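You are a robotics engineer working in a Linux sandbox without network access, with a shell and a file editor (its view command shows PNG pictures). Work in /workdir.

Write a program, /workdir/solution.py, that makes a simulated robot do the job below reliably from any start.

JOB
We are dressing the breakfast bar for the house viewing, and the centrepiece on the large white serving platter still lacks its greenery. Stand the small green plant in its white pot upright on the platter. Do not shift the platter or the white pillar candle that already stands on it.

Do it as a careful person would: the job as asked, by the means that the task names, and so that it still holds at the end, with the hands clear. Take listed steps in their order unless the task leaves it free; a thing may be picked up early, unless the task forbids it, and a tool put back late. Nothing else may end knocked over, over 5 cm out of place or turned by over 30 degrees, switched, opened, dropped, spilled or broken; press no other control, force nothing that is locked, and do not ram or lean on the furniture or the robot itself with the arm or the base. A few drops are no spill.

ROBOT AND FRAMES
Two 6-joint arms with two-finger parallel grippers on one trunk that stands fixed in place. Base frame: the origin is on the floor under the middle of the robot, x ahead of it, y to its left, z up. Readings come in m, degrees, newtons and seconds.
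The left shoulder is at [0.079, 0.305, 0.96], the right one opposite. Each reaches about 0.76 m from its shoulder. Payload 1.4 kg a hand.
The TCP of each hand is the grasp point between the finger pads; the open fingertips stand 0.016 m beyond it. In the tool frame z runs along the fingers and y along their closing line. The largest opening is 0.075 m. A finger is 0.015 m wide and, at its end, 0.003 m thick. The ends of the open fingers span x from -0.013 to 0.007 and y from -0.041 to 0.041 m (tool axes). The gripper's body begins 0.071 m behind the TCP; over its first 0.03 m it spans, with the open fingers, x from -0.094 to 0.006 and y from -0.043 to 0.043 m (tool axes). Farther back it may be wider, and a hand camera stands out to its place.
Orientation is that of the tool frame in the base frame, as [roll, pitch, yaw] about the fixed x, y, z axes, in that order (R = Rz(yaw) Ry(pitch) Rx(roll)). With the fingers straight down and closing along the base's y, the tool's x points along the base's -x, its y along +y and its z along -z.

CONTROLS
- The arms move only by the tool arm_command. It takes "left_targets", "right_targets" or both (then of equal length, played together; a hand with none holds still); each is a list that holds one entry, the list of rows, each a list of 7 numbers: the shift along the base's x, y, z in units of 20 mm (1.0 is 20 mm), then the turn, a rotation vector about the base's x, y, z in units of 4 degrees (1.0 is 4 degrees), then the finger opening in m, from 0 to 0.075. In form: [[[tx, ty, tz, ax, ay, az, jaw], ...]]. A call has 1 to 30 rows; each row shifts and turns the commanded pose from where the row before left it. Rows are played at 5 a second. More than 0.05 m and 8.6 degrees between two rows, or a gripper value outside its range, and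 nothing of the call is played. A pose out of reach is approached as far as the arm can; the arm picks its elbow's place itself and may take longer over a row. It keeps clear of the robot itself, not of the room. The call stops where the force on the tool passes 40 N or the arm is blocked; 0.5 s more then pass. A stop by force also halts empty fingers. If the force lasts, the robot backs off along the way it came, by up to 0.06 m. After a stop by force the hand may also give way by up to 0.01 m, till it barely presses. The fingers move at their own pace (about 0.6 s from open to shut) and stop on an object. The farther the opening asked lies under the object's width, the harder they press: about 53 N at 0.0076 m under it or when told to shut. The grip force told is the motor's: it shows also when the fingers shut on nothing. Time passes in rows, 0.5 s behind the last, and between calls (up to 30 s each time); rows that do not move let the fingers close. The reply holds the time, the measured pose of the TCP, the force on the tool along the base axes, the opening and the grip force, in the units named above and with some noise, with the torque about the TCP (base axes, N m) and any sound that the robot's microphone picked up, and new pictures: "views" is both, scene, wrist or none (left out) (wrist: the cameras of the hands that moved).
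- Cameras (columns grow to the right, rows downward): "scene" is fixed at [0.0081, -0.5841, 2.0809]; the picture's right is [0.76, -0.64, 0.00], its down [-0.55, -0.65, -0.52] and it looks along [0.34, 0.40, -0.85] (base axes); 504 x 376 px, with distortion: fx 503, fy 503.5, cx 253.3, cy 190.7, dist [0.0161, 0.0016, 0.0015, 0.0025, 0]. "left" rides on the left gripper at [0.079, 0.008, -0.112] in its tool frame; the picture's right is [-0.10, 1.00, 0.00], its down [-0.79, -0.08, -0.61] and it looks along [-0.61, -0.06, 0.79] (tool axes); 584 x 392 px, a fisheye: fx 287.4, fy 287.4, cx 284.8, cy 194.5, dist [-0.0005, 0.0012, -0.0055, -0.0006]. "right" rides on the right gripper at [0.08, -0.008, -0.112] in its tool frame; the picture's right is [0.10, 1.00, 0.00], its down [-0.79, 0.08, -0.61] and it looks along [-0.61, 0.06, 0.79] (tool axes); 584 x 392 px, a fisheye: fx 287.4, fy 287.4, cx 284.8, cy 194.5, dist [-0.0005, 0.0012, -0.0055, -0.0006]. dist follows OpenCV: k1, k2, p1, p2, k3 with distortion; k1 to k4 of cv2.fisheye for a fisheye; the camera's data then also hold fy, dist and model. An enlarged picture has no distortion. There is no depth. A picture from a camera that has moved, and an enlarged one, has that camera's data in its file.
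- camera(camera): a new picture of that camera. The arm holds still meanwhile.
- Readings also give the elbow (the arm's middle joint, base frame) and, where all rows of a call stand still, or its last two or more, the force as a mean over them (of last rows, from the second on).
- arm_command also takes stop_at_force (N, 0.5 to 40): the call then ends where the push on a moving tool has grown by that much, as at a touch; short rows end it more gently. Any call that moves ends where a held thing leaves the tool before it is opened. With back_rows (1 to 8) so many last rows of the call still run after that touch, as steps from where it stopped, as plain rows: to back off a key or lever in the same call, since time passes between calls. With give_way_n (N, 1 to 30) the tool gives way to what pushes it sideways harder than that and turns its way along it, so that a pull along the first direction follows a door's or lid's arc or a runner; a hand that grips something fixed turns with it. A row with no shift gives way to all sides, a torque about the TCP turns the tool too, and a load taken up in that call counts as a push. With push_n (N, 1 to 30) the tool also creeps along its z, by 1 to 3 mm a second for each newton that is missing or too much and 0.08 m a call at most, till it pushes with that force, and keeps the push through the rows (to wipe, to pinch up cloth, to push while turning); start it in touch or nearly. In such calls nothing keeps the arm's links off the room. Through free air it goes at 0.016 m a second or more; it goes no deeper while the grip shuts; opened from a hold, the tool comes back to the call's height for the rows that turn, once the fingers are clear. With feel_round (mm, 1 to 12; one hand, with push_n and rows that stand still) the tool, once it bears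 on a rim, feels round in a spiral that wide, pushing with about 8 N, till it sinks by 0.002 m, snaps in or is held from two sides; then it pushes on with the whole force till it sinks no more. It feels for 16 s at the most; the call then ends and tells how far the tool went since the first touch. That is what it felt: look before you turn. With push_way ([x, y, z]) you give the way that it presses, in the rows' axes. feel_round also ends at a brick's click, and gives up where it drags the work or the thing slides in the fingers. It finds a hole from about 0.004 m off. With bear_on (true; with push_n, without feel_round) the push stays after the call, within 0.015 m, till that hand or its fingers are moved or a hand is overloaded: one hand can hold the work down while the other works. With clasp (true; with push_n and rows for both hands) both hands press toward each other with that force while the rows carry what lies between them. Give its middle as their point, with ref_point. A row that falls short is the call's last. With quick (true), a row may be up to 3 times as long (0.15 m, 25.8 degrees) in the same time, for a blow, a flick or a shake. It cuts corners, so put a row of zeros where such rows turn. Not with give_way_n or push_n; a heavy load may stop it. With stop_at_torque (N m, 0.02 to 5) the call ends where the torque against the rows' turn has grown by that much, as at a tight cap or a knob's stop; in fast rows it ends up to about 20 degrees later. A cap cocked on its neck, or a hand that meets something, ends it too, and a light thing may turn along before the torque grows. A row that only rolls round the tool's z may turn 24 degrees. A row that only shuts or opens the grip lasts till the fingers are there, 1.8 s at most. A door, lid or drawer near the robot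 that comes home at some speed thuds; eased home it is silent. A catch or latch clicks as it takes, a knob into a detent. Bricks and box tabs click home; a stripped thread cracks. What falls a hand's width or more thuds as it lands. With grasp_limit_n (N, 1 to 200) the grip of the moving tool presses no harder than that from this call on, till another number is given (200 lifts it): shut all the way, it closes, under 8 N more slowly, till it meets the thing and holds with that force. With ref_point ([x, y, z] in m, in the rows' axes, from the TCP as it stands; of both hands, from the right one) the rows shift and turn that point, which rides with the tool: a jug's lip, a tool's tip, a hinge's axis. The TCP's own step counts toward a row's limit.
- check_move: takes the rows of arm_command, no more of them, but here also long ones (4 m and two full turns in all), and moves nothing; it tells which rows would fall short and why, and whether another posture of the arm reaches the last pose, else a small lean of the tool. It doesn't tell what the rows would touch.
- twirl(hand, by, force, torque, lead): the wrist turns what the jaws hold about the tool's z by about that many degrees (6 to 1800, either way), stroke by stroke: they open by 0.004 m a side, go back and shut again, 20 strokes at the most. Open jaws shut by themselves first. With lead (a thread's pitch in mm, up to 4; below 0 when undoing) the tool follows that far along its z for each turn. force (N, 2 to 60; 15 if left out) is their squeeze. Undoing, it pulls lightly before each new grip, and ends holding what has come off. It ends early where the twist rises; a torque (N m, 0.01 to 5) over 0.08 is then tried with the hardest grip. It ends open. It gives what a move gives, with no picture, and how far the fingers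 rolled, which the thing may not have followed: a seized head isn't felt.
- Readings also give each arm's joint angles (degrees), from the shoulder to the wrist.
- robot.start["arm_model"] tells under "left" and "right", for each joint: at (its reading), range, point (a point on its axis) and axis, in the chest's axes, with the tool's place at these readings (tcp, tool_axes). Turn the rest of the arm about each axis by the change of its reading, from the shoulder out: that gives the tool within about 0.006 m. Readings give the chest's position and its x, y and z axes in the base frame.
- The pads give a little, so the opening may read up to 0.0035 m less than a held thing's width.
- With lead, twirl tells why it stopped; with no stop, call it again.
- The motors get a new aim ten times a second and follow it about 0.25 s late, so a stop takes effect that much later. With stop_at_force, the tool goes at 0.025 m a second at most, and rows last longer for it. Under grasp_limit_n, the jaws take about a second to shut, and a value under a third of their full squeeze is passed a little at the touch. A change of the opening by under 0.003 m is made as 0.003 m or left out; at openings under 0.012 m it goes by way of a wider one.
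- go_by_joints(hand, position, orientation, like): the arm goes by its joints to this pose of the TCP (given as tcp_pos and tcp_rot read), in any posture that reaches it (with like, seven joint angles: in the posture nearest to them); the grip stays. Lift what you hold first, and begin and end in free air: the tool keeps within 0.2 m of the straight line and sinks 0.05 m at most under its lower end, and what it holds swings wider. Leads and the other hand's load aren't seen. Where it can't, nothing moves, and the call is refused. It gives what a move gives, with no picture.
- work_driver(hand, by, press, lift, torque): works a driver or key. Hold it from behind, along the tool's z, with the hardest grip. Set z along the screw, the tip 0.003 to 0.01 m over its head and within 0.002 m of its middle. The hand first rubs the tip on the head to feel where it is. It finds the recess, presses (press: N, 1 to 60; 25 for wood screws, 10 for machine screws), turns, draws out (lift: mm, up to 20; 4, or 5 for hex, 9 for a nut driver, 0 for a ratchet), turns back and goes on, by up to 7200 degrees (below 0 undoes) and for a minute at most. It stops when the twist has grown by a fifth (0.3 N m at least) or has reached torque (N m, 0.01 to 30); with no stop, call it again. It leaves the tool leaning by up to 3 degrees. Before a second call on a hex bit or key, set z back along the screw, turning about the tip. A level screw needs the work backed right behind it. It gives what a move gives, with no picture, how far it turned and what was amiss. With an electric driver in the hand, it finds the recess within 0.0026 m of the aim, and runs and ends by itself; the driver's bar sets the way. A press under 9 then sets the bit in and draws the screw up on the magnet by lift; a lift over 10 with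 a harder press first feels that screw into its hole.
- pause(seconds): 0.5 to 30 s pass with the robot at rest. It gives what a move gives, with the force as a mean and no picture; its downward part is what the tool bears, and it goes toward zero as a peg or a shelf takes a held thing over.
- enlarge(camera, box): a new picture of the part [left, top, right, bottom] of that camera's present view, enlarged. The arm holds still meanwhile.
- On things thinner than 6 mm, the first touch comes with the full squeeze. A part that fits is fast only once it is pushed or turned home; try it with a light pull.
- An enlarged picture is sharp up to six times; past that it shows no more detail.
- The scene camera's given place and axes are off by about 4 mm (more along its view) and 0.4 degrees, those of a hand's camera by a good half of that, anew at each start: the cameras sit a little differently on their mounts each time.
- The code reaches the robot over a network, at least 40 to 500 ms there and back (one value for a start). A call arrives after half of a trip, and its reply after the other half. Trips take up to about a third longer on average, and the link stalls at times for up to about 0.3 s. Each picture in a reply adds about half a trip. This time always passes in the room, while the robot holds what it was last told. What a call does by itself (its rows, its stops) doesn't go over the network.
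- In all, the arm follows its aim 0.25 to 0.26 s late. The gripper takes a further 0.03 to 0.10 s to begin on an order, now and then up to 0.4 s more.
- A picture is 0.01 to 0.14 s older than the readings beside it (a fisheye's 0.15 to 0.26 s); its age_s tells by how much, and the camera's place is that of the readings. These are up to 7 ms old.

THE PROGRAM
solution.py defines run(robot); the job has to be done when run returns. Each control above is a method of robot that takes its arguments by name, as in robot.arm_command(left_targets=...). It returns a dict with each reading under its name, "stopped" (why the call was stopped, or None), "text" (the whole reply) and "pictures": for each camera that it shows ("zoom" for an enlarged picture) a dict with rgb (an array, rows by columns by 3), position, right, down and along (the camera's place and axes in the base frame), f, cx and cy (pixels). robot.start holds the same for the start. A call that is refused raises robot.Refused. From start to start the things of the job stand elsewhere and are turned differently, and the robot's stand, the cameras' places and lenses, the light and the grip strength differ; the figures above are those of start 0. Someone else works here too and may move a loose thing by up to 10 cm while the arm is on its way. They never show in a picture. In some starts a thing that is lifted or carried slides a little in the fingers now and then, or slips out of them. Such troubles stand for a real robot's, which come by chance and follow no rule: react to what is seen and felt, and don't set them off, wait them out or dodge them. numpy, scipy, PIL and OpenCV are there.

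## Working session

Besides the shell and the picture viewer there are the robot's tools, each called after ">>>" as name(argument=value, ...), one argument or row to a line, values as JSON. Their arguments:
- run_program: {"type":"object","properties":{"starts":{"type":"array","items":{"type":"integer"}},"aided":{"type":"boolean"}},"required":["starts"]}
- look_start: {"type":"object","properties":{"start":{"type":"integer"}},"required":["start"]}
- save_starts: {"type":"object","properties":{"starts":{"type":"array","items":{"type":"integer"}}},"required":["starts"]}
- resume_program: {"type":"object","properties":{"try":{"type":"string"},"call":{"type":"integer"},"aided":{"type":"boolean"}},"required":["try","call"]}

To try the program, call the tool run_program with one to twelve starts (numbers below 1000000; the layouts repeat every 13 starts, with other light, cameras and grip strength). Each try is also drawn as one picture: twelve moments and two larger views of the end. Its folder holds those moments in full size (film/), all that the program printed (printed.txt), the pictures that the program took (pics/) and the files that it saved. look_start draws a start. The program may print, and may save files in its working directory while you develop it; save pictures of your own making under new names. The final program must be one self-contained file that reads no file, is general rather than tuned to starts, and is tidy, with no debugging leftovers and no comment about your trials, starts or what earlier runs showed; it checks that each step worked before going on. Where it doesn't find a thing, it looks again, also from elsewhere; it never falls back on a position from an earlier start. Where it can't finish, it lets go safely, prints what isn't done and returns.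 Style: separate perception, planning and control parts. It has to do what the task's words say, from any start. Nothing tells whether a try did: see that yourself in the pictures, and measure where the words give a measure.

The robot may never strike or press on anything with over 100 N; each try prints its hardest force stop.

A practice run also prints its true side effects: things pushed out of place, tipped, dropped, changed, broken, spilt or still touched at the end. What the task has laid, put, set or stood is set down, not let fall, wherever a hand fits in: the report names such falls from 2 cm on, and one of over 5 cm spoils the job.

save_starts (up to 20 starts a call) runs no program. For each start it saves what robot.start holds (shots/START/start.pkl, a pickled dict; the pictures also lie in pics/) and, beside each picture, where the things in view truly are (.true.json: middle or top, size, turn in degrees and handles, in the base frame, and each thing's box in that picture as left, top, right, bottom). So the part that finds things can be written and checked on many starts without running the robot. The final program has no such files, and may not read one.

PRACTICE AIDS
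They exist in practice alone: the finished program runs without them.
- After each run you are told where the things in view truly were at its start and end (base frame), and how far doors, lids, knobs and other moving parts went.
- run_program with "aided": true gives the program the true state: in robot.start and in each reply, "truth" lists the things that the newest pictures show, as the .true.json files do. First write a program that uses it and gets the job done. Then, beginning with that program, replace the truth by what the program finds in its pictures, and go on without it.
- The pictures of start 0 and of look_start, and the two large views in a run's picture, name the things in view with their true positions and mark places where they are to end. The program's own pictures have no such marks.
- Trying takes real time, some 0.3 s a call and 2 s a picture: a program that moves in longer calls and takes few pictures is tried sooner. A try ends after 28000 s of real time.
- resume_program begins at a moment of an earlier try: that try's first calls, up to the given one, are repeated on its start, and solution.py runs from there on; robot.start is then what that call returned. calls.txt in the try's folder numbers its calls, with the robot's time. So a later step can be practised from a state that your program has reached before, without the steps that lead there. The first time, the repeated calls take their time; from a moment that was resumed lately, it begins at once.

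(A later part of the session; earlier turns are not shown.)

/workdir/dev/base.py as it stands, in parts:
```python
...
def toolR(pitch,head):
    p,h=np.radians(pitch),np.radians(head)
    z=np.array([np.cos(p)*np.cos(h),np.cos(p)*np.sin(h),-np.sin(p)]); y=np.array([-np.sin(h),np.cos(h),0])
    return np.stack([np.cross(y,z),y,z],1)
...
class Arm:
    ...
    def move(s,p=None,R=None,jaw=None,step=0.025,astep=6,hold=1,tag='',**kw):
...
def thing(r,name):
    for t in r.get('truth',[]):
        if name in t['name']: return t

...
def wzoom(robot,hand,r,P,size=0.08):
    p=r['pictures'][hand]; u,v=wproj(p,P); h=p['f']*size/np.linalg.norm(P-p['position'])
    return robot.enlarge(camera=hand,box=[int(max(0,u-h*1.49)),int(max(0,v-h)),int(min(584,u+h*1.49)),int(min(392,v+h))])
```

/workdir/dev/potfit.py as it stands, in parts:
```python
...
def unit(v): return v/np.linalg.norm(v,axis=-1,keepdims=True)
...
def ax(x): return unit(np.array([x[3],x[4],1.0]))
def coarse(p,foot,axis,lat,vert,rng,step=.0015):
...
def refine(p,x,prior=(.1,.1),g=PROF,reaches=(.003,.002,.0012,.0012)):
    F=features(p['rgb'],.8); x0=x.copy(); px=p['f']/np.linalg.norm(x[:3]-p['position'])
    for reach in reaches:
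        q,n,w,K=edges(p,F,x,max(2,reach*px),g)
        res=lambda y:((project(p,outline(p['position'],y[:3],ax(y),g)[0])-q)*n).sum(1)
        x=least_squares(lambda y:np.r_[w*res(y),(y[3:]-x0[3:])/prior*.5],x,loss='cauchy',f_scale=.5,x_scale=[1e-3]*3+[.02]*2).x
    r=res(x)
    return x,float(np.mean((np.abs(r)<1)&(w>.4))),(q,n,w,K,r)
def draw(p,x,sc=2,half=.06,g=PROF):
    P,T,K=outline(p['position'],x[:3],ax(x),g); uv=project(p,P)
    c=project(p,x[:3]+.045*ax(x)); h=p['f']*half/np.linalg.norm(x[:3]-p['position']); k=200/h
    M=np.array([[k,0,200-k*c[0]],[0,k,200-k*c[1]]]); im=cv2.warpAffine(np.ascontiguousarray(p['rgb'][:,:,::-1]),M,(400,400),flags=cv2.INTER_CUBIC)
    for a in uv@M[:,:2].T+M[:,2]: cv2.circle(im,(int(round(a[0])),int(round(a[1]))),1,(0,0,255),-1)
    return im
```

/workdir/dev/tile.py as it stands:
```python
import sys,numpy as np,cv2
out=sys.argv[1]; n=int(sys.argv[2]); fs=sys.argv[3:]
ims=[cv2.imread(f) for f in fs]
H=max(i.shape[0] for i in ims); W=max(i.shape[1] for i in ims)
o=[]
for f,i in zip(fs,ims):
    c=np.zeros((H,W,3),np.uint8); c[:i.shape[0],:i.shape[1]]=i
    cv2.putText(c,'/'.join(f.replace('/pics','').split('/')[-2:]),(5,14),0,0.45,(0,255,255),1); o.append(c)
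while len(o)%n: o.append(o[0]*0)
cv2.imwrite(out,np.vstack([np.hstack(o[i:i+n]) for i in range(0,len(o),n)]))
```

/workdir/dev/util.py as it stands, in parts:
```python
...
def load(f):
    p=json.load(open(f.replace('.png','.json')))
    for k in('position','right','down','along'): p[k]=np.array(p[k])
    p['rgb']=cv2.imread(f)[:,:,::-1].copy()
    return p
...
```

View /workdir/dev/t.png

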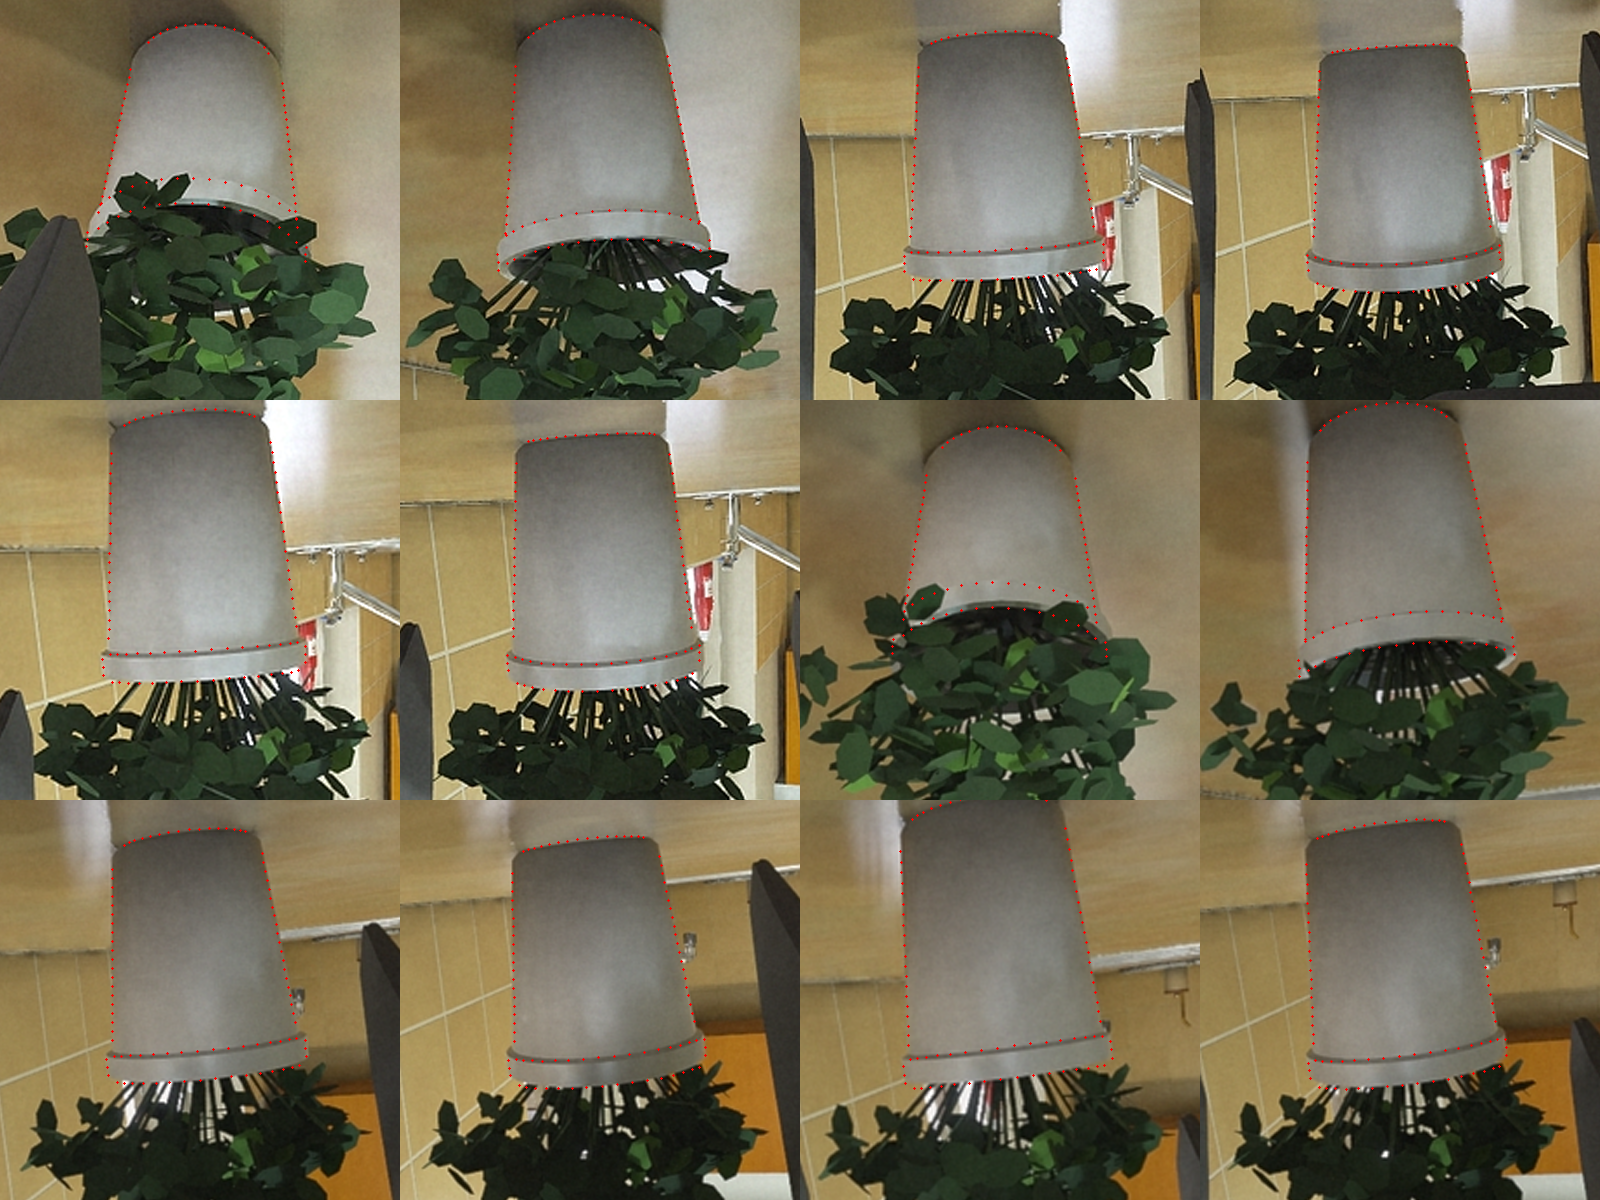

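```bash
cd /workdir; cat > dev/t_held.py <<'E'
from util import load
from potfit import *
from scipy.spatial.transform import Rotation as Rot
import pickle
S=pickle.load(open('shots/0/start.pkl','rb'))
def mount(hand):
    R=Rot.from_euler('xyz',S[hand+'_tcp_rot'],degrees=True).as_matrix(); p=S['pictures'][hand]
    C=np.stack([p['right'],p['down'],p['along']],1); return R.T@C, R.T@(p['position']-S[hand+'_tcp_pos'])
def tool(p,hand):
    M,t=mount(hand); C=np.stack([p['right'],p['down'],p['along']],1); R=C@M.T; return p['position']-R@t,R
if __name__=='__main__':
  out=[]
  for f,hand,P,tilt in(('005_start10/pics/020_left','left',(.433,.139,.924),(.16,-.04)),('004_start3/pics/011_right','right',(.453,.069,.9),(0,0)),('004_start3/pics/013_right','right',(.453,.069,.9),(0,0)),('004_start3/pics/007_right','right',(.443,.053,.9),(0,0))):
    p=load(f'runs/{f}.png'); a=unit(np.array([*tilt,1.]))
    sc,ft=coarse(p,np.array(P),a,.02,.02,np.arange(-.03,.031,.005))
    x,q,e=refine(p,np.r_[ft,tilt],prior=(.2,.2)); T,R=tool(p,hand); a=ax(x)
    fw=unit(np.cross(R[:,1],a)); d=T-x[:3]
    print(f,'q %.2f'%q,'TCP rel pot fwd %.1f lat %.1f h %.1f'%(d@fw*1e3,d@R[:,1]*1e3,d@a*1e3),'theta_eff %.1f'%np.degrees(np.arcsin(-R[:,2]@a)),'roll %.1f'%np.degrees(np.arcsin(R[:,1]@a)), x[:3].round(4))
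    out.append(draw(p,x))
  cv2.imwrite('dev/t.png',np.hstack(out))
E
python3 dev/t_held.py
```

```text
005_start10/pics/020_left q 0.88 TCP rel pot fwd -10.1 lat -6.2 h 33.1 theta_eff -0.5 roll -5.1 [0.4315 0.1424 0.9152]
004_start3/pics/011_right q 0.97 TCP rel pot fwd -33.6 lat 4.3 h 45.5 theta_eff 38.0 roll 0.9 [0.4696 0.0708 0.8946]
004_start3/pics/013_right q 0.96 TCP rel pot fwd -35.1 lat 3.3 h 45.2 theta_eff 38.0 roll -0.2 [0.4694 0.0725 0.8947]
004_start3/pics/007_right q 0.99 TCP rel pot fwd -55.8 lat 10.0 h 47.9 theta_eff 38.7 roll 0.8 [0.4605 0.0544 0.8933]
```

View /workdir/dev/t.png

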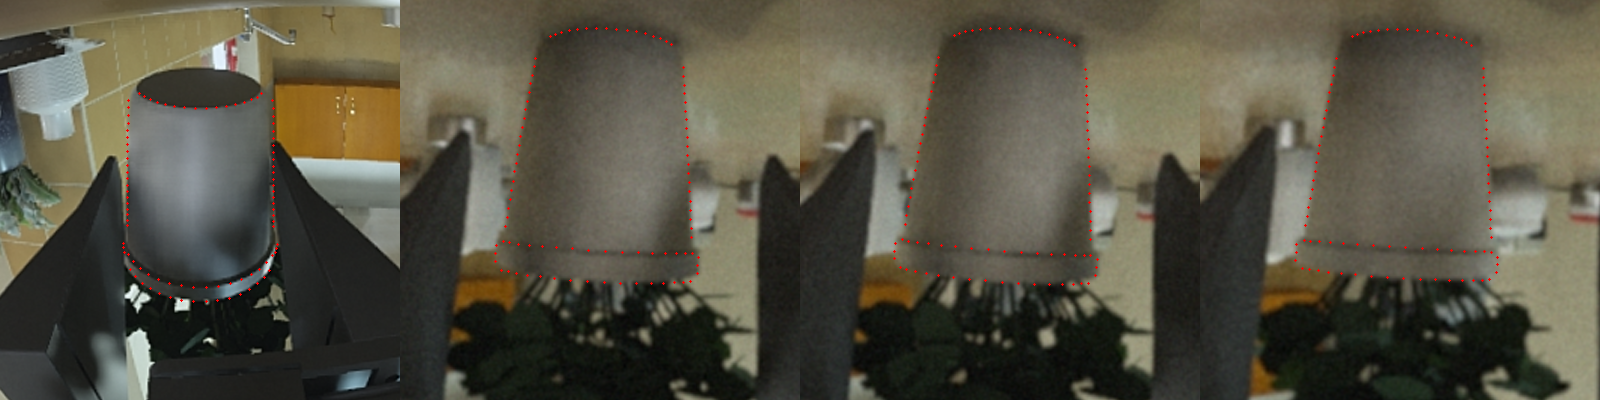

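```bash
cd /workdir; cat > dev/exp4.py <<'E'
def run(robot):
    s=robot.start
    P=np.array(thing(s,'plant')['centre']); C=np.array(thing(s,'platter')['centre'])
    hand='left'
    a=Arm(robot,hand); B=np.array([0.06,0.3 if hand=='left' else -0.3])
    h0=np.degrees(np.arctan2(P[1]-B[1],P[0]-B[0]))
    a.move([a.p[0]-0.02,a.p[1],1.0],tag='up')
    first=True
    for dh in(0,15,30,45,30,0,-15,-30,-45):
        h=h0+dh; f=np.array([np.cos(np.radians(h)),np.sin(np.radians(h)),0])
        G=np.array([P[0],P[1],0.9])
        if first: r=a.move(G-0.11*f+[0,0,0.14],toolR(38,h),tag='above'); first=False
        r=a.move(G-0.10*f+[0,0,0.085],toolR(38,h),tag='above',views='wrist',hold=2)
        P=np.array(thing(r,'plant')['centre']); wzoom(robot,hand,r,P,0.065); print('POSE',thing(r,'plant'))
E
cat dev/base.py dev/exp4.py > solution.py
```

```text
(no output)
```

>>> run_program(
  starts=[5,7,11,17],
  aided=true,
)

```text
start 5: the program ran to its end; ended at 22 s after 20 calls; force stops 0; side effects: none; picture: runs/007_start5/film.png
truly, at the start (base frame, m): small pot plant middle [0.479, 0.115, 0.955], turned 0.0 degrees; serving platter middle [0.57, -0.17, 0.912], turned -90.0 degrees; pillar candle middle [0.57, -0.218, 0.964], turned -90.0 degrees; coaster middle [0.66, 0.31, 0.903], turned -90.0 degrees; tealight middle [0.66, 0.19, 0.908], turned -90.0 degrees; teaspoon middle [0.715, 0.46, 0.907], turned -82.0 degrees; bar cupboard right door middle [0.388, 0.194, 0.492], turned to 0.0 degrees (shut 0.0, open 92.0)
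truly, at the end (base frame, m): small pot plant middle [0.479, 0.115, 0.955], turned 0.0 degrees; serving platter middle [0.57, -0.17, 0.912], turned -90.0 degrees; pillar candle middle [0.57, -0.218, 0.964], turned -90.0 degrees; tealight middle [0.66, 0.19, 0.908], turned -90.0 degrees; coaster middle [0.66, 0.31, 0.903], turned -90.0 degrees; teaspoon middle [0.715, 0.46, 0.907], turned -82.0 degrees; mug middle [0.82, 0.28, 0.947], turned -120.0 degrees; mug middle [0.83, 0.42, 0.947], turned -70.0 degrees
truly, parts that move: bar cupboard right door turns from 0 (shut) to 92 (open) degrees: 0 at the start, 0 to 0 on the way, 0 at the end
 -5.9] rot [-0.1  0.   0. ] F [-1.8, 2.6, -1.7] gap 0.075 0.1 q [35.3, -12.5, 0.0, 128.5, 15.1, 110.5, 17.1] STOP None
POSE {'name': 'small pot plant', 'centre': [0.479, 0.115, 0.955], 'size': [0.102, 0.092, 0.11], 'yaw': 0.0, 'tilt': 0, 'foot_top_z': [0.9, 1.01]}
above t 9.9 cmd [0.3796 0.1042 0.985 ] err mm [-0.2  0.8 -0.2] rot [-0.   0.3 -0.1] F [-0.8, 3.4, -1.7] gap 0.075 0.1 q [43.5, -3.6, 0.0, 117.4, 26.8, 126.7, 36.0] STOP None
POSE {'name': 'small pot plant', 'centre': [0.479, 0.115, 0.955], 'size': [0.102, 0.092, 0.11], 'yaw': 0.0, 'tilt': 0, 'foot_top_z': [0.9, 1.01]}
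above t 11.7 cmd [0.3858 0.0789 0.985 ] err mm [1.3 0.1 0.4] rot [-0.   0.1 -0.1] F [-0.9, 3.9, -1.2] gap 0.075 0.1 q [48.3, 9.9, 0.0, 100.7, 45.2, 137.4, 58.5] STOP None
POSE {'name': 'small pot plant', 'centre': [0.479, 0.115, 0.955], 'size': [0.102, 0.092, 0.11], 'yaw': 0.0, 'tilt': 0, 'foot_top_z': [0.9, 1.01]}
above t 13.5 cmd [0.3796 0.1042 0.985 ] err mm [ 1.  -2.9 -0.3] rot [ 0.4 -0.2  0.7] F [1.5, -3.0, 1.6] gap 0.075 0.0 q [44.4, -2.4, 0.0, 116.4, 27.3, 128.2, 37.2] STOP None
POSE {'name': 'small pot plant', 'centre': [0.479, 0.115, 0.955], 'size': [0.102, 0.092, 0.11], 'yaw': 0.0, 'tilt': 0, 'foot_top_z': [0.9, 1.01]}
above t 15.9 cmd [0.3875 0.1554 0.985 ] err mm [-0.  -0.7  0.5] rot [-0.1  0.4 -0.1] F [1.5, -1.5, 1.0] gap 0.075 0.0 q [23.8, -15.6, 0.0, 129.7, 14.3, 89.8, 0.1] STOP None
POSE {'name': 'small pot plant', 'centre': [0.479, 0.115, 0.955], 'size': [0.102, 0.092, 0.11], 'yaw': 0.0, 'tilt': 0, 'foot_top_z': [0.9, 1.01]}
above t 17.7 cmd [0.4011 0.1777 0.985 ] err mm [-1.8  1.7 -0.6] rot [-0.3 -0.2  0.1] F [-3.1, -0.3, -1.4] gap 0.075 0.1 q [12.0, -13.2, 0.0, 127.8, 16.2, 69.1, -17.1] STOP None
POSE {'name': 'small pot plant', 'centre': [0.479, 0.115, 0.955], 'size': [0.102, 0.092, 0.11], 'yaw': 0.0, 'tilt': 0, 'foot_top_z': [0.9, 1.01]}
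above t 19.5 cmd [0.42   0.1957 0.985 ] err mm [0.4 0.4 0.8] rot [ 0.  -0.4 -0.1] F [-3.6, -0.2, -1.4] gap 0.075 0.1 q [3.9, -3.6, 0.0, 117.5, 26.3, 52.9, -36.3] STOP None
POSE {'name': 'small pot plant', 'centre': [0.479, 0.115, 0.955], 'size': [0.102, 0.092, 0.11], 'yaw': 0.0, 'tilt': 0, 'foot_top_z': [0.9, 1.01]}
above t 21.3 cmd [0.4429 0.2082 0.985 ] err mm [-1.2 -0.9  0.2] rot [0.5 0.4 0. ] F [-3.6, -1.1, -1.1] gap 0.075 0.0 q [-0.5, 9.8, 0.0, 100.6, 45.9, 42.9, -58.7] STOP None
POSE {'name': 'small pot plant', 'centre': [0.479, 0.115, 0.955], 'size': [0.102, 0.092, 0.11], 'yaw': 0.0, 'tilt': 0, 'foot_top_z': [0.9, 1.01]}

start 7: the program ran to its end; ended at 22 s after 20 calls; force stops 0; side effects: none; picture: runs/007_start7/film.png
truly, at the start (base frame, m): small pot plant middle [0.547, 0.161, 0.955], turned 84.0 degrees; serving platter middle [0.57, -0.17, 0.912], turned -90.0 degrees; pillar candle middle [0.57, -0.218, 0.964], turned -90.0 degrees; tealight middle [0.66, 0.19, 0.908], turned -90.0 degrees; coaster middle [0.66, 0.31, 0.903], turned -90.0 degrees; bar cupboard right door middle [0.388, 0.194, 0.492], turned to 0.0 degrees (shut 0.0, open 92.0)
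truly, at the end (base frame, m): small pot plant middle [0.547, 0.161, 0.955], turned 84.0 degrees; serving platter middle [0.57, -0.17, 0.912], turned -90.0 degrees; pillar candle middle [0.57, -0.218, 0.964], turned -90.0 degrees; tealight middle [0.66, 0.19, 0.908], turned -90.0 degrees; coaster middle [0.66, 0.31, 0.903], turned -90.0 degrees; teaspoon middle [0.715, 0.46, 0.907], turned -82.0 degrees; mug middle [0.82, 0.28, 0.947], turned -120.0 degrees; mug middle [0.83, 0.42, 0.947], turned -70.0 degrees; sugar bowl lid middle [0.78, 0.57, 0.976], turned -90.0 degrees; sugar bowl middle [0.78, 0.57, 0.932], turned -90.0 degrees
truly, parts that move: bar cupboard right door turns from 0 (shut) to 92 (open) degrees: 0 at the start, 0 to 0 on the way, 0 at the end
.8] rot [-0.1  0.2 -0.3] F [-3.2, 2.0, -0.9] gap 0.075 0.1 q [25.4, -2.2, 0.0, 119.8, 13.2, 108.6, 15.5] STOP None
POSE {'name': 'small pot plant', 'centre': [0.547, 0.161, 0.955], 'size': [0.102, 0.092, 0.11], 'yaw': 84.0, 'tilt': 0, 'foot_top_z': [0.9, 1.01]}
above t 9.9 cmd [0.45   0.1367 0.985 ] err mm [-0.  -0.2  1.7] rot [-0.   0.  -0.3] F [-1.9, 3.1, -2.0] gap 0.075 0.1 q [33.1, 6.1, 0.0, 107.4, 25.4, 125.1, 33.3] STOP None
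POSE {'name': 'small pot plant', 'centre': [0.547, 0.161, 0.955], 'size': [0.102, 0.092, 0.11], 'yaw': 84.0, 'tilt': 0, 'foot_top_z': [0.9, 1.01]}
above t 11.7 cmd [0.4596 0.1124 0.985 ] err mm [-0.4  0.3  0.8] rot [-0.2  0.1  0.1] F [0.9, 0.8, 1.1] gap 0.075 0.1 q [37.5, 18.7, 0.0, 89.7, 44.8, 136.1, 55.2] STOP None
POSE {'name': 'small pot plant', 'centre': [0.547, 0.161, 0.955], 'size': [0.102, 0.092, 0.11], 'yaw': 84.0, 'tilt': 0, 'foot_top_z': [0.9, 1.01]}
above t 13.6 cmd [0.45   0.1367 0.985 ] err mm [ 1.9 -1.9 -3.4] rot [0.6 0.1 0.4] F [2.1, -2.9, 0.3] gap 0.075 0.0 q [33.5, 7.4, 0.0, 107.1, 25.2, 126.1, 34.0] STOP None
POSE {'name': 'small pot plant', 'centre': [0.547, 0.161, 0.955], 'size': [0.102, 0.092, 0.11], 'yaw': 84.0, 'tilt': 0, 'foot_top_z': [0.9, 1.01]}
above t 16.0 cmd [0.4508 0.1884 0.985 ] err mm [0.5 0.1 0.6] rot [-0.   0.4  0.2] F [2.4, -1.8, 0.5] gap 0.075 0.0 q [15.9, -4.4, 0.0, 120.5, 12.3, 90.0, 0.1] STOP None
POSE {'name': 'small pot plant', 'centre': [0.547, 0.161, 0.955], 'size': [0.102, 0.092, 0.11], 'yaw': 84.0, 'tilt': 0, 'foot_top_z': [0.9, 1.01]}
above t 18.1 cmd [0.4612 0.2124 0.985 ] err mm [-2.3  0.9  0. ] rot [-0.5 -0.4 -0.1] F [-3.6, -0.8, -0.7] gap 0.075 0.0 q [5.9, -2.6, 0.0, 118.9, 13.9, 70.2, -15.8] STOP None
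POSE {'name': 'small pot plant', 'centre': [0.547, 0.161, 0.955], 'size': [0.102, 0.092, 0.11], 'yaw': 84.0, 'tilt': 0, 'foot_top_z': [0.9, 1.01]}
above t 19.9 cmd [0.4774 0.2328 0.985 ] err mm [ 0.6 -1.3  2. ] rot [ 0.4 -0.1  0.3] F [-1.7, -1.3, -1.1] gap 0.075 0.0 q [-0.8, 6.0, 0.0, 107.5, 25.2, 55.5, -33.2] STOP None
POSE {'name': 'small pot plant', 'centre': [0.547, 0.161, 0.955], 'size': [0.102, 0.092, 0.11], 'yaw': 84.0, 'tilt': 0, 'foot_top_z': [0.9, 1.01]}
above t 21.7 cmd [0.4984 0.2484 0.985 ] err mm [-1.3  0.5 -0.3] rot [ 0.4  0.2 -0.3] F [-4.1, -1.9, -1.8] gap 0.075 0.1 q [-5.8, 18.9, 0.0, 89.6, 45.3, 43.8, -55.7] STOP None
POSE {'name': 'small pot plant', 'centre': [0.547, 0.161, 0.955], 'size': [0.102, 0.092, 0.11], 'yaw': 84.0, 'tilt': 0, 'foot_top_z': [0.9, 1.01]}

start 11: the program ran to its end; ended at 21 s after 20 calls; force stops 0; side effects: pot plant tipped; picture: runs/007_start11/film.png
truly, at the start (base frame, m): small pot plant middle [0.515, 0.202, 0.955], turned -106.0 degrees; serving platter middle [0.57, -0.17, 0.912], turned -90.0 degrees; pillar candle middle [0.57, -0.218, 0.964], turned -90.0 degrees; coaster middle [0.66, 0.31, 0.903], turned -90.0 degrees; tealight middle [0.66, 0.19, 0.908], turned -90.0 degrees; teaspoon middle [0.715, 0.46, 0.907], turned -82.0 degrees; bar cupboard right door middle [0.388, 0.194, 0.492], turned to 0.0 degrees (shut 0.0, open 92.0)
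truly, at the end (base frame, m): small pot plant middle [0.548, 0.277, 0.931], turned -55.0 degrees; serving platter middle [0.57, -0.17, 0.912], turned -90.0 degrees; pillar candle middle [0.57, -0.218, 0.964], turned -90.0 degrees; coaster middle [0.66, 0.31, 0.903], turned -90.0 degrees; tealight middle [0.66, 0.19, 0.908], turned -90.0 degrees; teaspoon middle [0.715, 0.46, 0.907], turned -82.0 degrees; mug middle [0.82, 0.28, 0.947], turned -120.0 degrees; mug middle [0.83, 0.42, 0.947], turned -70.0 degrees; sugar bowl lid middle [0.78, 0.57, 0.976], turned -90.0 degrees; sugar bowl middle [0.78, 0.57, 0.932], turned -90.0 degrees
truly, parts that move: bar cupboard right door turns from 0 (shut) to 92 (open) degrees: 0 at the start, 0 to 0 on the way, 0 at the end
.0 q [6.9, -8.3, 0.0, 124.9, 12.5, 97.1, 6.2] STOP None
POSE {'name': 'small pot plant', 'centre': [0.548, 0.277, 0.931], 'size': [0.102, 0.092, 0.11], 'yaw': -55.0, 'tilt': 72, 'foot_top_z': [0.849, 1.013]}
above t 9.4 cmd [0.4528 0.2464 0.985 ] err mm [1.8 2.6 1. ] rot [ 0.1 -0.4  0.3] F [-2.7, 2.7, -1.9] gap 0.0751 0.1 q [15.8, -3.2, 0.0, 118.6, 17.5, 116.3, 22.4] STOP None
POSE {'name': 'small pot plant', 'centre': [0.548, 0.277, 0.931], 'size': [0.102, 0.092, 0.11], 'yaw': -55.0, 'tilt': 72, 'foot_top_z': [0.849, 1.013]}
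above t 11.2 cmd [0.464  0.2228 0.985 ] err mm [-0.8  0.2  0.7] rot [-0.3 -0.3  0.1] F [-3.1, 2.6, -2.2] gap 0.0751 0.0 q [22.8, 6.4, 0.0, 106.4, 31.1, 130.5, 42.3] STOP None
POSE {'name': 'small pot plant', 'centre': [0.548, 0.277, 0.931], 'size': [0.102, 0.092, 0.11], 'yaw': -55.0, 'tilt': 72, 'foot_top_z': [0.849, 1.013]}
above t 13.0 cmd [0.4528 0.2464 0.985 ] err mm [ 1.6 -2.6 -1.1] rot [0.5 0.4 0.3] F [2.3, -2.3, 0.8] gap 0.0751 0.0 q [16.9, -2.2, 0.0, 117.7, 18.5, 117.2, 23.0] STOP None
POSE {'name': 'small pot plant', 'centre': [0.548, 0.277, 0.931], 'size': [0.102, 0.092, 0.11], 'yaw': -55.0, 'tilt': 72, 'foot_top_z': [0.849, 1.013]}
above t 15.4 cmd [0.4502 0.2981 0.985 ] err mm [-1.   1.3 -0.7] rot [-0.2  0.   0.3] F [-0.4, -0.9, -1.1] gap 0.0751 0.0 q [-4.2, -7.7, 0.0, 123.7, 13.2, 77.3, -9.9] STOP None
POSE {'name': 'small pot plant', 'centre': [0.548, 0.277, 0.931], 'size': [0.102, 0.092, 0.11], 'yaw': -55.0, 'tilt': 72, 'foot_top_z': [0.849, 1.013]}
above t 17.2 cmd [0.459  0.3226 0.985 ] err mm [-0.7 -0.8  1. ] rot [ 0.1 -0.3  0.1] F [-5.9, -3.1, -3.6] gap 0.0751 0.1 q [-12.7, -1.4, 0.0, 116.3, 20.4, 59.7, -27.2] STOP None
POSE {'name': 'small pot plant', 'centre': [0.548, 0.277, 0.931], 'size': [0.102, 0.092, 0.11], 'yaw': -55.0, 'tilt': 72, 'foot_top_z': [0.849, 1.013]}
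above t 18.9 cmd [0.4739 0.3441 0.985 ] err mm [-0.2 -0.4  1.4] rot [ 0.2  0.3 -0.1] F [-2.8, -1.7, -1.4] gap 0.0751 0.1 q [-18.5, 10.3, 0.0, 100.8, 37.3, 46.8, -48.0] STOP None
POSE {'name': 'small pot plant', 'centre': [0.548, 0.277, 0.931], 'size': [0.102, 0.092, 0.11], 'yaw': -55.0, 'tilt': 72, 'foot_top_z': [0.849, 1.013]}
above t 20.6 cmd [0.4938 0.361  0.985 ] err mm [-0.4 -0.4  0.1] rot [-0.2 -0.  -0.1] F [-4.2, -3.5, -2.0] gap 0.0751 0.1 q [-21.5, 25.8, 0.0, 78.9, 61.2, 39.2, -72.0] STOP None
POSE {'name': 'small pot plant', 'centre': [0.548, 0.277, 0.931], 'size': [0.102, 0.092, 0.11], 'yaw': -55.0, 'tilt': 72, 'foot_top_z': [0.849, 1.013]}

start 17: the program ran to its end; ended at 29 s after 20 calls; force stops 0; side effects: none; picture: runs/007_start17/film.png
truly, at the start (base frame, m): small pot plant middle [0.488, 0.301, 0.955], turned -138.0 degrees; serving platter middle [0.57, -0.07, 0.912], turned -90.0 degrees; pillar candle middle [0.57, -0.118, 0.964], turned -90.0 degrees; coaster middle [0.66, 0.41, 0.903], turned -90.0 degrees; bar cupboard left door middle [0.388, 0.744, 0.492], turned to 0.0 degrees (shut 0.0, open 92.0)
truly, at the end (base frame, m): small pot plant middle [0.488, 0.301, 0.955], turned -138.0 degrees; serving platter middle [0.57, -0.07, 0.912], turned -90.0 degrees; pillar candle middle [0.57, -0.118, 0.964], turned -90.0 degrees; coaster middle [0.66, 0.41, 0.903], turned -90.0 degrees; tealight middle [0.66, 0.29, 0.908], turned -90.0 degrees; teaspoon middle [0.715, 0.56, 0.907], turned -82.0 degrees; mug middle [0.82, 0.38, 0.947], turned -120.0 degrees; mug middle [0.83, 0.52, 0.947], turned -70.0 degrees
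truly, parts that move: bar cupboard left door turns from 0 (shut) to 92 (open) degrees: 0 at the start, 0 to 0 on the way, 0 at the end
3.1, 2.1, -1.6] gap 0.075 0.1 q [12.7, -19.6, 0.0, 133.1, 18.2, 111.3, 18.3] STOP None
POSE {'name': 'small pot plant', 'centre': [0.488, 0.301, 0.955], 'size': [0.102, 0.092, 0.11], 'yaw': -138.0, 'tilt': 0, 'foot_top_z': [0.9, 1.01]}
above t 12.4 cmd [0.4015 0.2508 0.985 ] err mm [-0.   1.1  0. ] rot [0.2 0.4 0. ] F [2.1, -1.6, 0.8] gap 0.075 0.0 q [21.8, -9.3, 0.0, 122.1, 29.3, 128.4, 38.2] STOP None
POSE {'name': 'small pot plant', 'centre': [0.488, 0.301, 0.955], 'size': [0.102, 0.092, 0.11], 'yaw': -138.0, 'tilt': 0, 'foot_top_z': [0.9, 1.01]}
above t 14.9 cmd [0.4175 0.2301 0.985 ] err mm [-0.5 -0.6  0.4] rot [-0.3 -0.3 -0.1] F [-2.8, 3.0, -1.6] gap 0.075 0.1 q [26.9, 4.2, 0.0, 106.9, 46.9, 138.4, 62.1] STOP None
POSE {'name': 'small pot plant', 'centre': [0.488, 0.301, 0.955], 'size': [0.102, 0.092, 0.11], 'yaw': -138.0, 'tilt': 0, 'foot_top_z': [0.9, 1.01]}
above t 17.5 cmd [0.4015 0.2508 0.985 ] err mm [ 1.8 -2.2  1.5] rot [0.2 0.1 0.4] F [4.3, -4.9, 2.6] gap 0.075 0.2 q [22.4, -8.6, 0.0, 121.2, 29.8, 129.1, 39.0] STOP None
POSE {'name': 'small pot plant', 'centre': [0.488, 0.301, 0.955], 'size': [0.102, 0.092, 0.11], 'yaw': -138.0, 'tilt': 0, 'foot_top_z': [0.9, 1.01]}
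above t 20.5 cmd [0.388  0.3008 0.985 ] err mm [ 0.2  0.5 -0.2] rot [-0.2  0.2 -0.3] F [3.2, -1.3, 0.7] gap 0.075 0.1 q [-0.5, -23.0, 0.0, 134.8, 16.4, 89.4, -0.2] STOP None
POSE {'name': 'small pot plant', 'centre': [0.488, 0.301, 0.955], 'size': [0.102, 0.092, 0.11], 'yaw': -138.0, 'tilt': 0, 'foot_top_z': [0.9, 1.01]}
above t 23.0 cmd [0.3913 0.3267 0.985 ] err mm [-1.3 -0.3 -1.1] rot [-0.1 -0.2  0.3] F [-2.6, -1.3, -2.3] gap 0.075 0.0 q [-12.9, -20.0, 0.0, 132.6, 18.6, 68.7, -17.6] STOP None
POSE {'name': 'small pot plant', 'centre': [0.488, 0.301, 0.955], 'size': [0.102, 0.092, 0.11], 'yaw': -138.0, 'tilt': 0, 'foot_top_z': [0.9, 1.01]}
above t 25.5 cmd [0.4013 0.3508 0.985 ] err mm [ 0.2 -0.3 -0.6] rot [-0.  -0.2  0. ] F [-1.7, -1.9, -1.6] gap 0.075 0.1 q [-22.2, -9.5, 0.0, 122.7, 28.4, 51.5, -38.2] STOP None
POSE {'name': 'small pot plant', 'centre': [0.488, 0.301, 0.955], 'size': [0.102, 0.092, 0.11], 'yaw': -138.0, 'tilt': 0, 'foot_top_z': [0.9, 1.01]}
above t 28.0 cmd [0.4171 0.3715 0.985 ] err mm [-0.7 -0.5  1.1] rot [ 0.4 -0.  -0. ] F [-3.1, -3.0, -1.3] gap 0.075 0.1 q [-26.9, 4.2, 0.0, 106.7, 47.3, 41.9, -62.1] STOP None
POSE {'name': 'small pot plant', 'centre': [0.488, 0.301, 0.955], 'size': [0.102, 0.092, 0.11], 'yaw': -138.0, 'tilt': 0, 'foot_top_z': [0.9, 1.01]}
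```

```bash
cd /workdir; head -7 runs/007_start11/printed.txt | cut -c1-220;  head -7 runs/004_start10/calls.txt; python3 dev/tile.py dev/t.png 3 $(ls runs/007_start11/film/*.png | head -4) $(ls runs/007_start11/pics/*.png | sed -n '4p;6p')
```

```text
up t 1.8 cmd [0.2727 0.3781 1.    ] err mm [-1.5 -1.  -3.9] rot [-0.1  0.7  0.1] F [0.6, -1.5, -1.9] gap 0.0751 0.0 q [-16.5, -0.7, 0.0, 101.7, 79.5, 90.4, -16.9] STOP None
above t 4.4 cmd [0.4075 0.2252 1.04  ] err mm [1.8 1.8 3.1] rot [ 0.3 -0.4  0. ] F [2.9, 0.4, 1.1] gap 0.0751 0.0 q [11.8, -17.2, 0.0, 118.1, 26.8, 89.9, -0.5] STOP None
above t 6.0 cmd [0.4172 0.2231 0.985 ] err mm [-1.1  0.   3.9] rot [-0.1 -0.8 -0.2] F [-0.9, 1.1, 0.8] gap 0.0751 0.0 q [12.2, -15.1, 0.0, 129.3, 13.0, 89.9, -0.2] STOP None
POSE {'name': 'small pot plant', 'centre': [0.548, 0.277, 0.931], 'size': [0.102, 0.092, 0.11], 'yaw': -55.0, 'tilt': 72, 'foot_top_z': [0.849, 1.013]}
above t 7.7 cmd [0.4481 0.272  0.985 ] err mm [-2.3 -2.7 -4.8] rot [-0.4  0.7 -0.4] F [-2.6, 0.1, -0.7] gap 0.0751 0.0 q [6.9, -8.3, 0.0, 124.9, 12.5, 97.1, 6.2] STOP None
POSE {'name': 'small pot plant', 'centre': [0.548, 0.277, 0.931], 'size': [0.102, 0.092, 0.11], 'yaw': -55.0, 'tilt': 72, 'foot_top_z': [0.849, 1.013]}
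above t 9.4 cmd [0.4528 0.2464 0.985 ] err mm [1.8 2.6 1. ] rot [ 0.1 -0.4  0.3] F [-2.7, 2.7, -1.9] gap 0.0751 0.1 q [15.8, -3.2, 0.0, 118.6, 17.5, 116.3, 22.4] STOP None
1 2.1 s arm_command
2 5.1 s arm_command
3 7.4 s arm_command
4 9.0 s arm_command
5 9.6 s enlarge
6 11.9 s arm_command
7 13.7 s arm_command
```

View /workdir/dev/t.png

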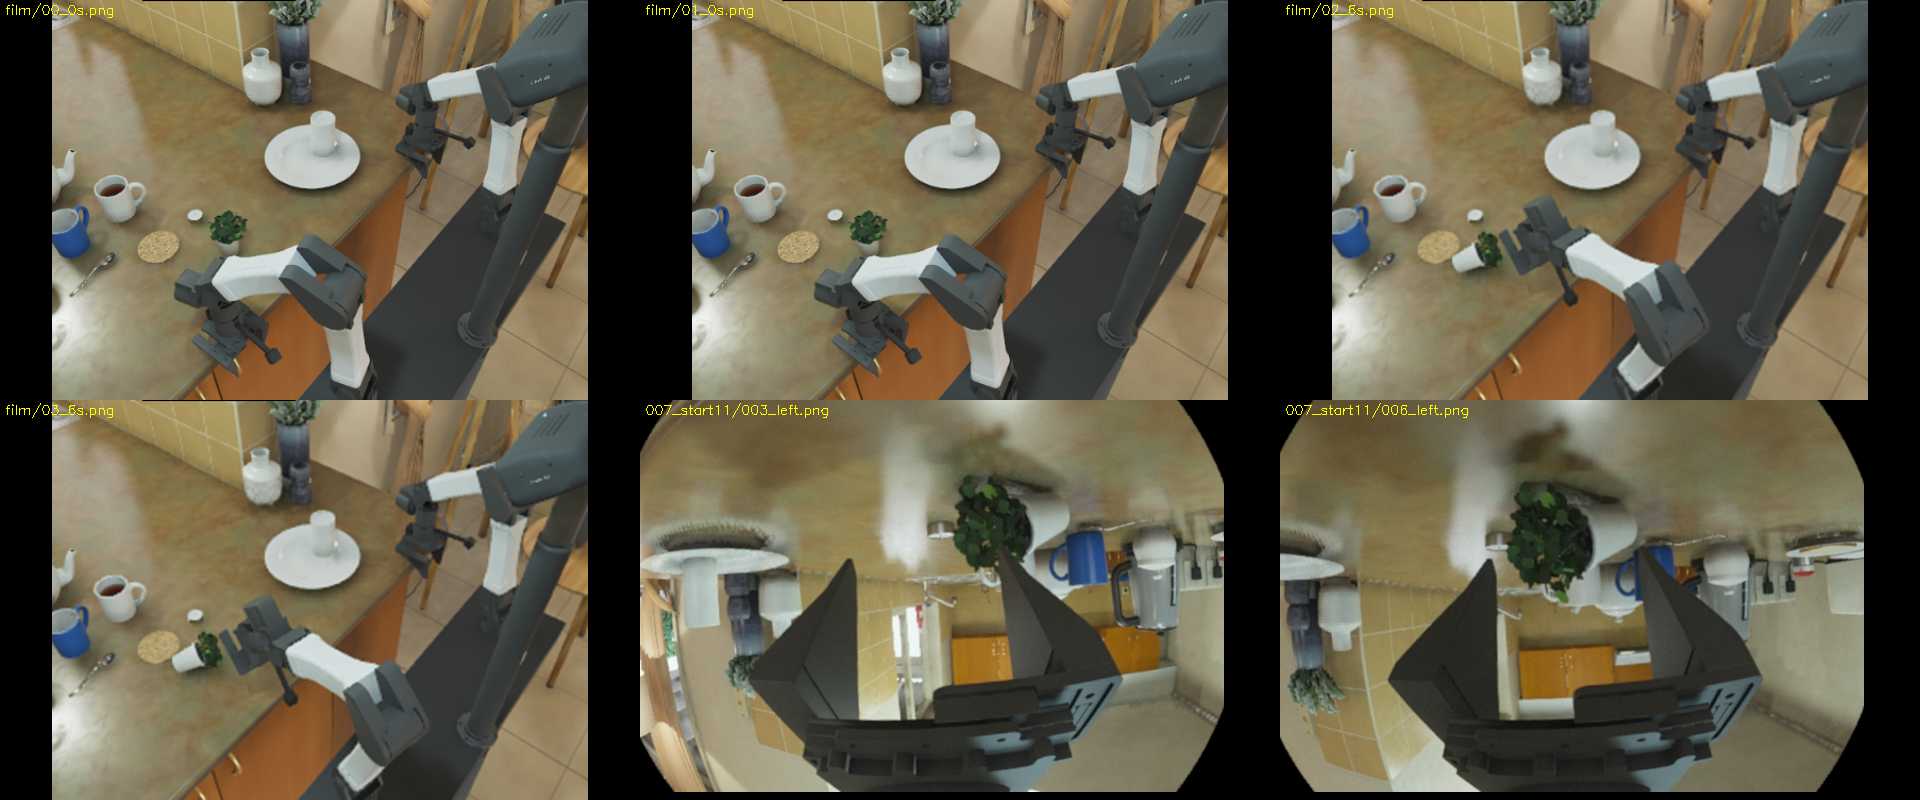

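```bash
cd /workdir; cat > dev/exp5.py <<'E'
def run(robot):
    s=robot.start
    a=Arm(robot,'left'); P=np.array([0.515,0.202,0.955]); B=np.array([0.06,0.3])
    h=np.degrees(np.arctan2(P[1]-B[1],P[0]-B[0])); f=np.array([np.cos(np.radians(h)),np.sin(np.radians(h)),0]); G=np.array([P[0],P[1],0.9])
    r=robot.camera(camera='scene'); print(a.p,thing(r,'plant'))
    for z in np.linspace(0.13,0.085,5):
        r=a.move(G-0.10*f+[0,0,z],toolR(38,h),tag='above',views='scene',hold=0); print(thing(r,'plant'))
E
cat dev/base.py dev/exp5.py > solution.py
```

```text
(no output)
```

>>> resume_program(
  try="007_start11",
  call=2,
  aided=true,
)

```text
start 11: the program ran to its end; ended at 9 s after 6 calls; force stops 0; side effects: pot plant tipped; picture: runs/008_start11/film.png
truly, at the start (base frame, m): small pot plant middle [0.515, 0.202, 0.955], turned -106.0 degrees; serving platter middle [0.57, -0.17, 0.912], turned -90.0 degrees; pillar candle middle [0.57, -0.218, 0.964], turned -90.0 degrees; coaster middle [0.66, 0.31, 0.903], turned -90.0 degrees; tealight middle [0.66, 0.19, 0.908], turned -90.0 degrees; teaspoon middle [0.715, 0.46, 0.907], turned -82.0 degrees; bar cupboard right door middle [0.388, 0.194, 0.492], turned to 0.0 degrees (shut 0.0, open 92.0)
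truly, at the end (base frame, m): small pot plant middle [0.548, 0.277, 0.931], turned -55.0 degrees; serving platter middle [0.57, -0.17, 0.912], turned -90.0 degrees; pillar candle middle [0.57, -0.218, 0.964], turned -90.0 degrees; tealight middle [0.66, 0.19, 0.908], turned -90.0 degrees; coaster middle [0.66, 0.31, 0.903], turned -90.0 degrees; teaspoon middle [0.715, 0.46, 0.907], turned -82.0 degrees; mug middle [0.82, 0.28, 0.947], turned -120.0 degrees
truly, parts that move: bar cupboard right door turns from 0 (shut) to 92 (open) degrees: 0 at the start, 0 to 0 on the way, 0 at the end
[0.4092 0.227  1.043 ] {'name': 'small pot plant', 'centre': [0.515, 0.202, 0.955], 'size': [0.102, 0.092, 0.11], 'yaw': -106.0, 'tilt': 0, 'foot_top_z': [0.9, 1.01]}
above t 5.2 cmd [0.4172 0.2231 1.03  ] err mm [-1.7  1.   3.4] rot [ 0.  -0.5 -0.1] F [-1.9, 1.0, -1.2] gap 0.0751 0.0 q [12.0, -15.9, 0.0, 119.5, 23.9, 89.8, -0.3] STOP None
{'name': 'small pot plant', 'centre': [0.53, 0.228, 0.956], 'size': [0.102, 0.092, 0.11], 'yaw': -104.0, 'tilt': 15, 'foot_top_z': [0.888, 1.024]}
above t 6.1 cmd [0.4172 0.2231 1.0188] err mm [0.3 0.2 0.5] rot [-0.1 -0.4 -0. ] F [-2.0, 1.7, 0.3] gap 0.0751 0.1 q [12.0, -15.3, 0.0, 122.2, 20.7, 89.8, -0.1] STOP None
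{'name': 'small pot plant', 'centre': [0.548, 0.277, 0.931], 'size': [0.102, 0.092, 0.11], 'yaw': -55.0, 'tilt': 72, 'foot_top_z': [0.849, 1.013]}
above t 6.9 cmd [0.4172 0.2231 1.0075] err mm [-0.  -0.9  0.9] rot [ 0.   0.2 -0.1] F [0.0, 1.8, 1.6] gap 0.0751 0.3 q [12.3, -14.7, 0.0, 123.9, 19.0, 90.0, 0.0] STOP None
{'name': 'small pot plant', 'centre': [0.548, 0.277, 0.931], 'size': [0.102, 0.092, 0.11], 'yaw': -55.0, 'tilt': 72, 'foot_top_z': [0.849, 1.013]}
above t 7.7 cmd [0.4172 0.2231 0.9962] err mm [-0.5 -0.8  0. ] rot [-0.2  0.2  0.1] F [-0.6, 2.2, 2.6] gap 0.0751 0.1 q [12.2, -14.5, 0.0, 126.5, 16.2, 90.0, 0.4] STOP None
{'name': 'small pot plant', 'centre': [0.548, 0.277, 0.931], 'size': [0.102, 0.092, 0.11], 'yaw': -55.0, 'tilt': 72, 'foot_top_z': [0.849, 1.013]}
above t 8.5 cmd [0.4172 0.2231 0.985 ] err mm [ 0.4 -0.2 -0.7] rot [-0.2  0.1  0.2] F [-0.5, 0.4, 2.7] gap 0.0751 0.1 q [12.1, -13.9, 0.0, 128.9, 13.2, 90.0, 0.3] STOP None
{'name': 'small pot plant', 'centre': [0.548, 0.277, 0.931], 'size': [0.102, 0.092, 0.11], 'yaw': -55.0, 'tilt': 72, 'foot_top_z': [0.849, 1.013]}
```

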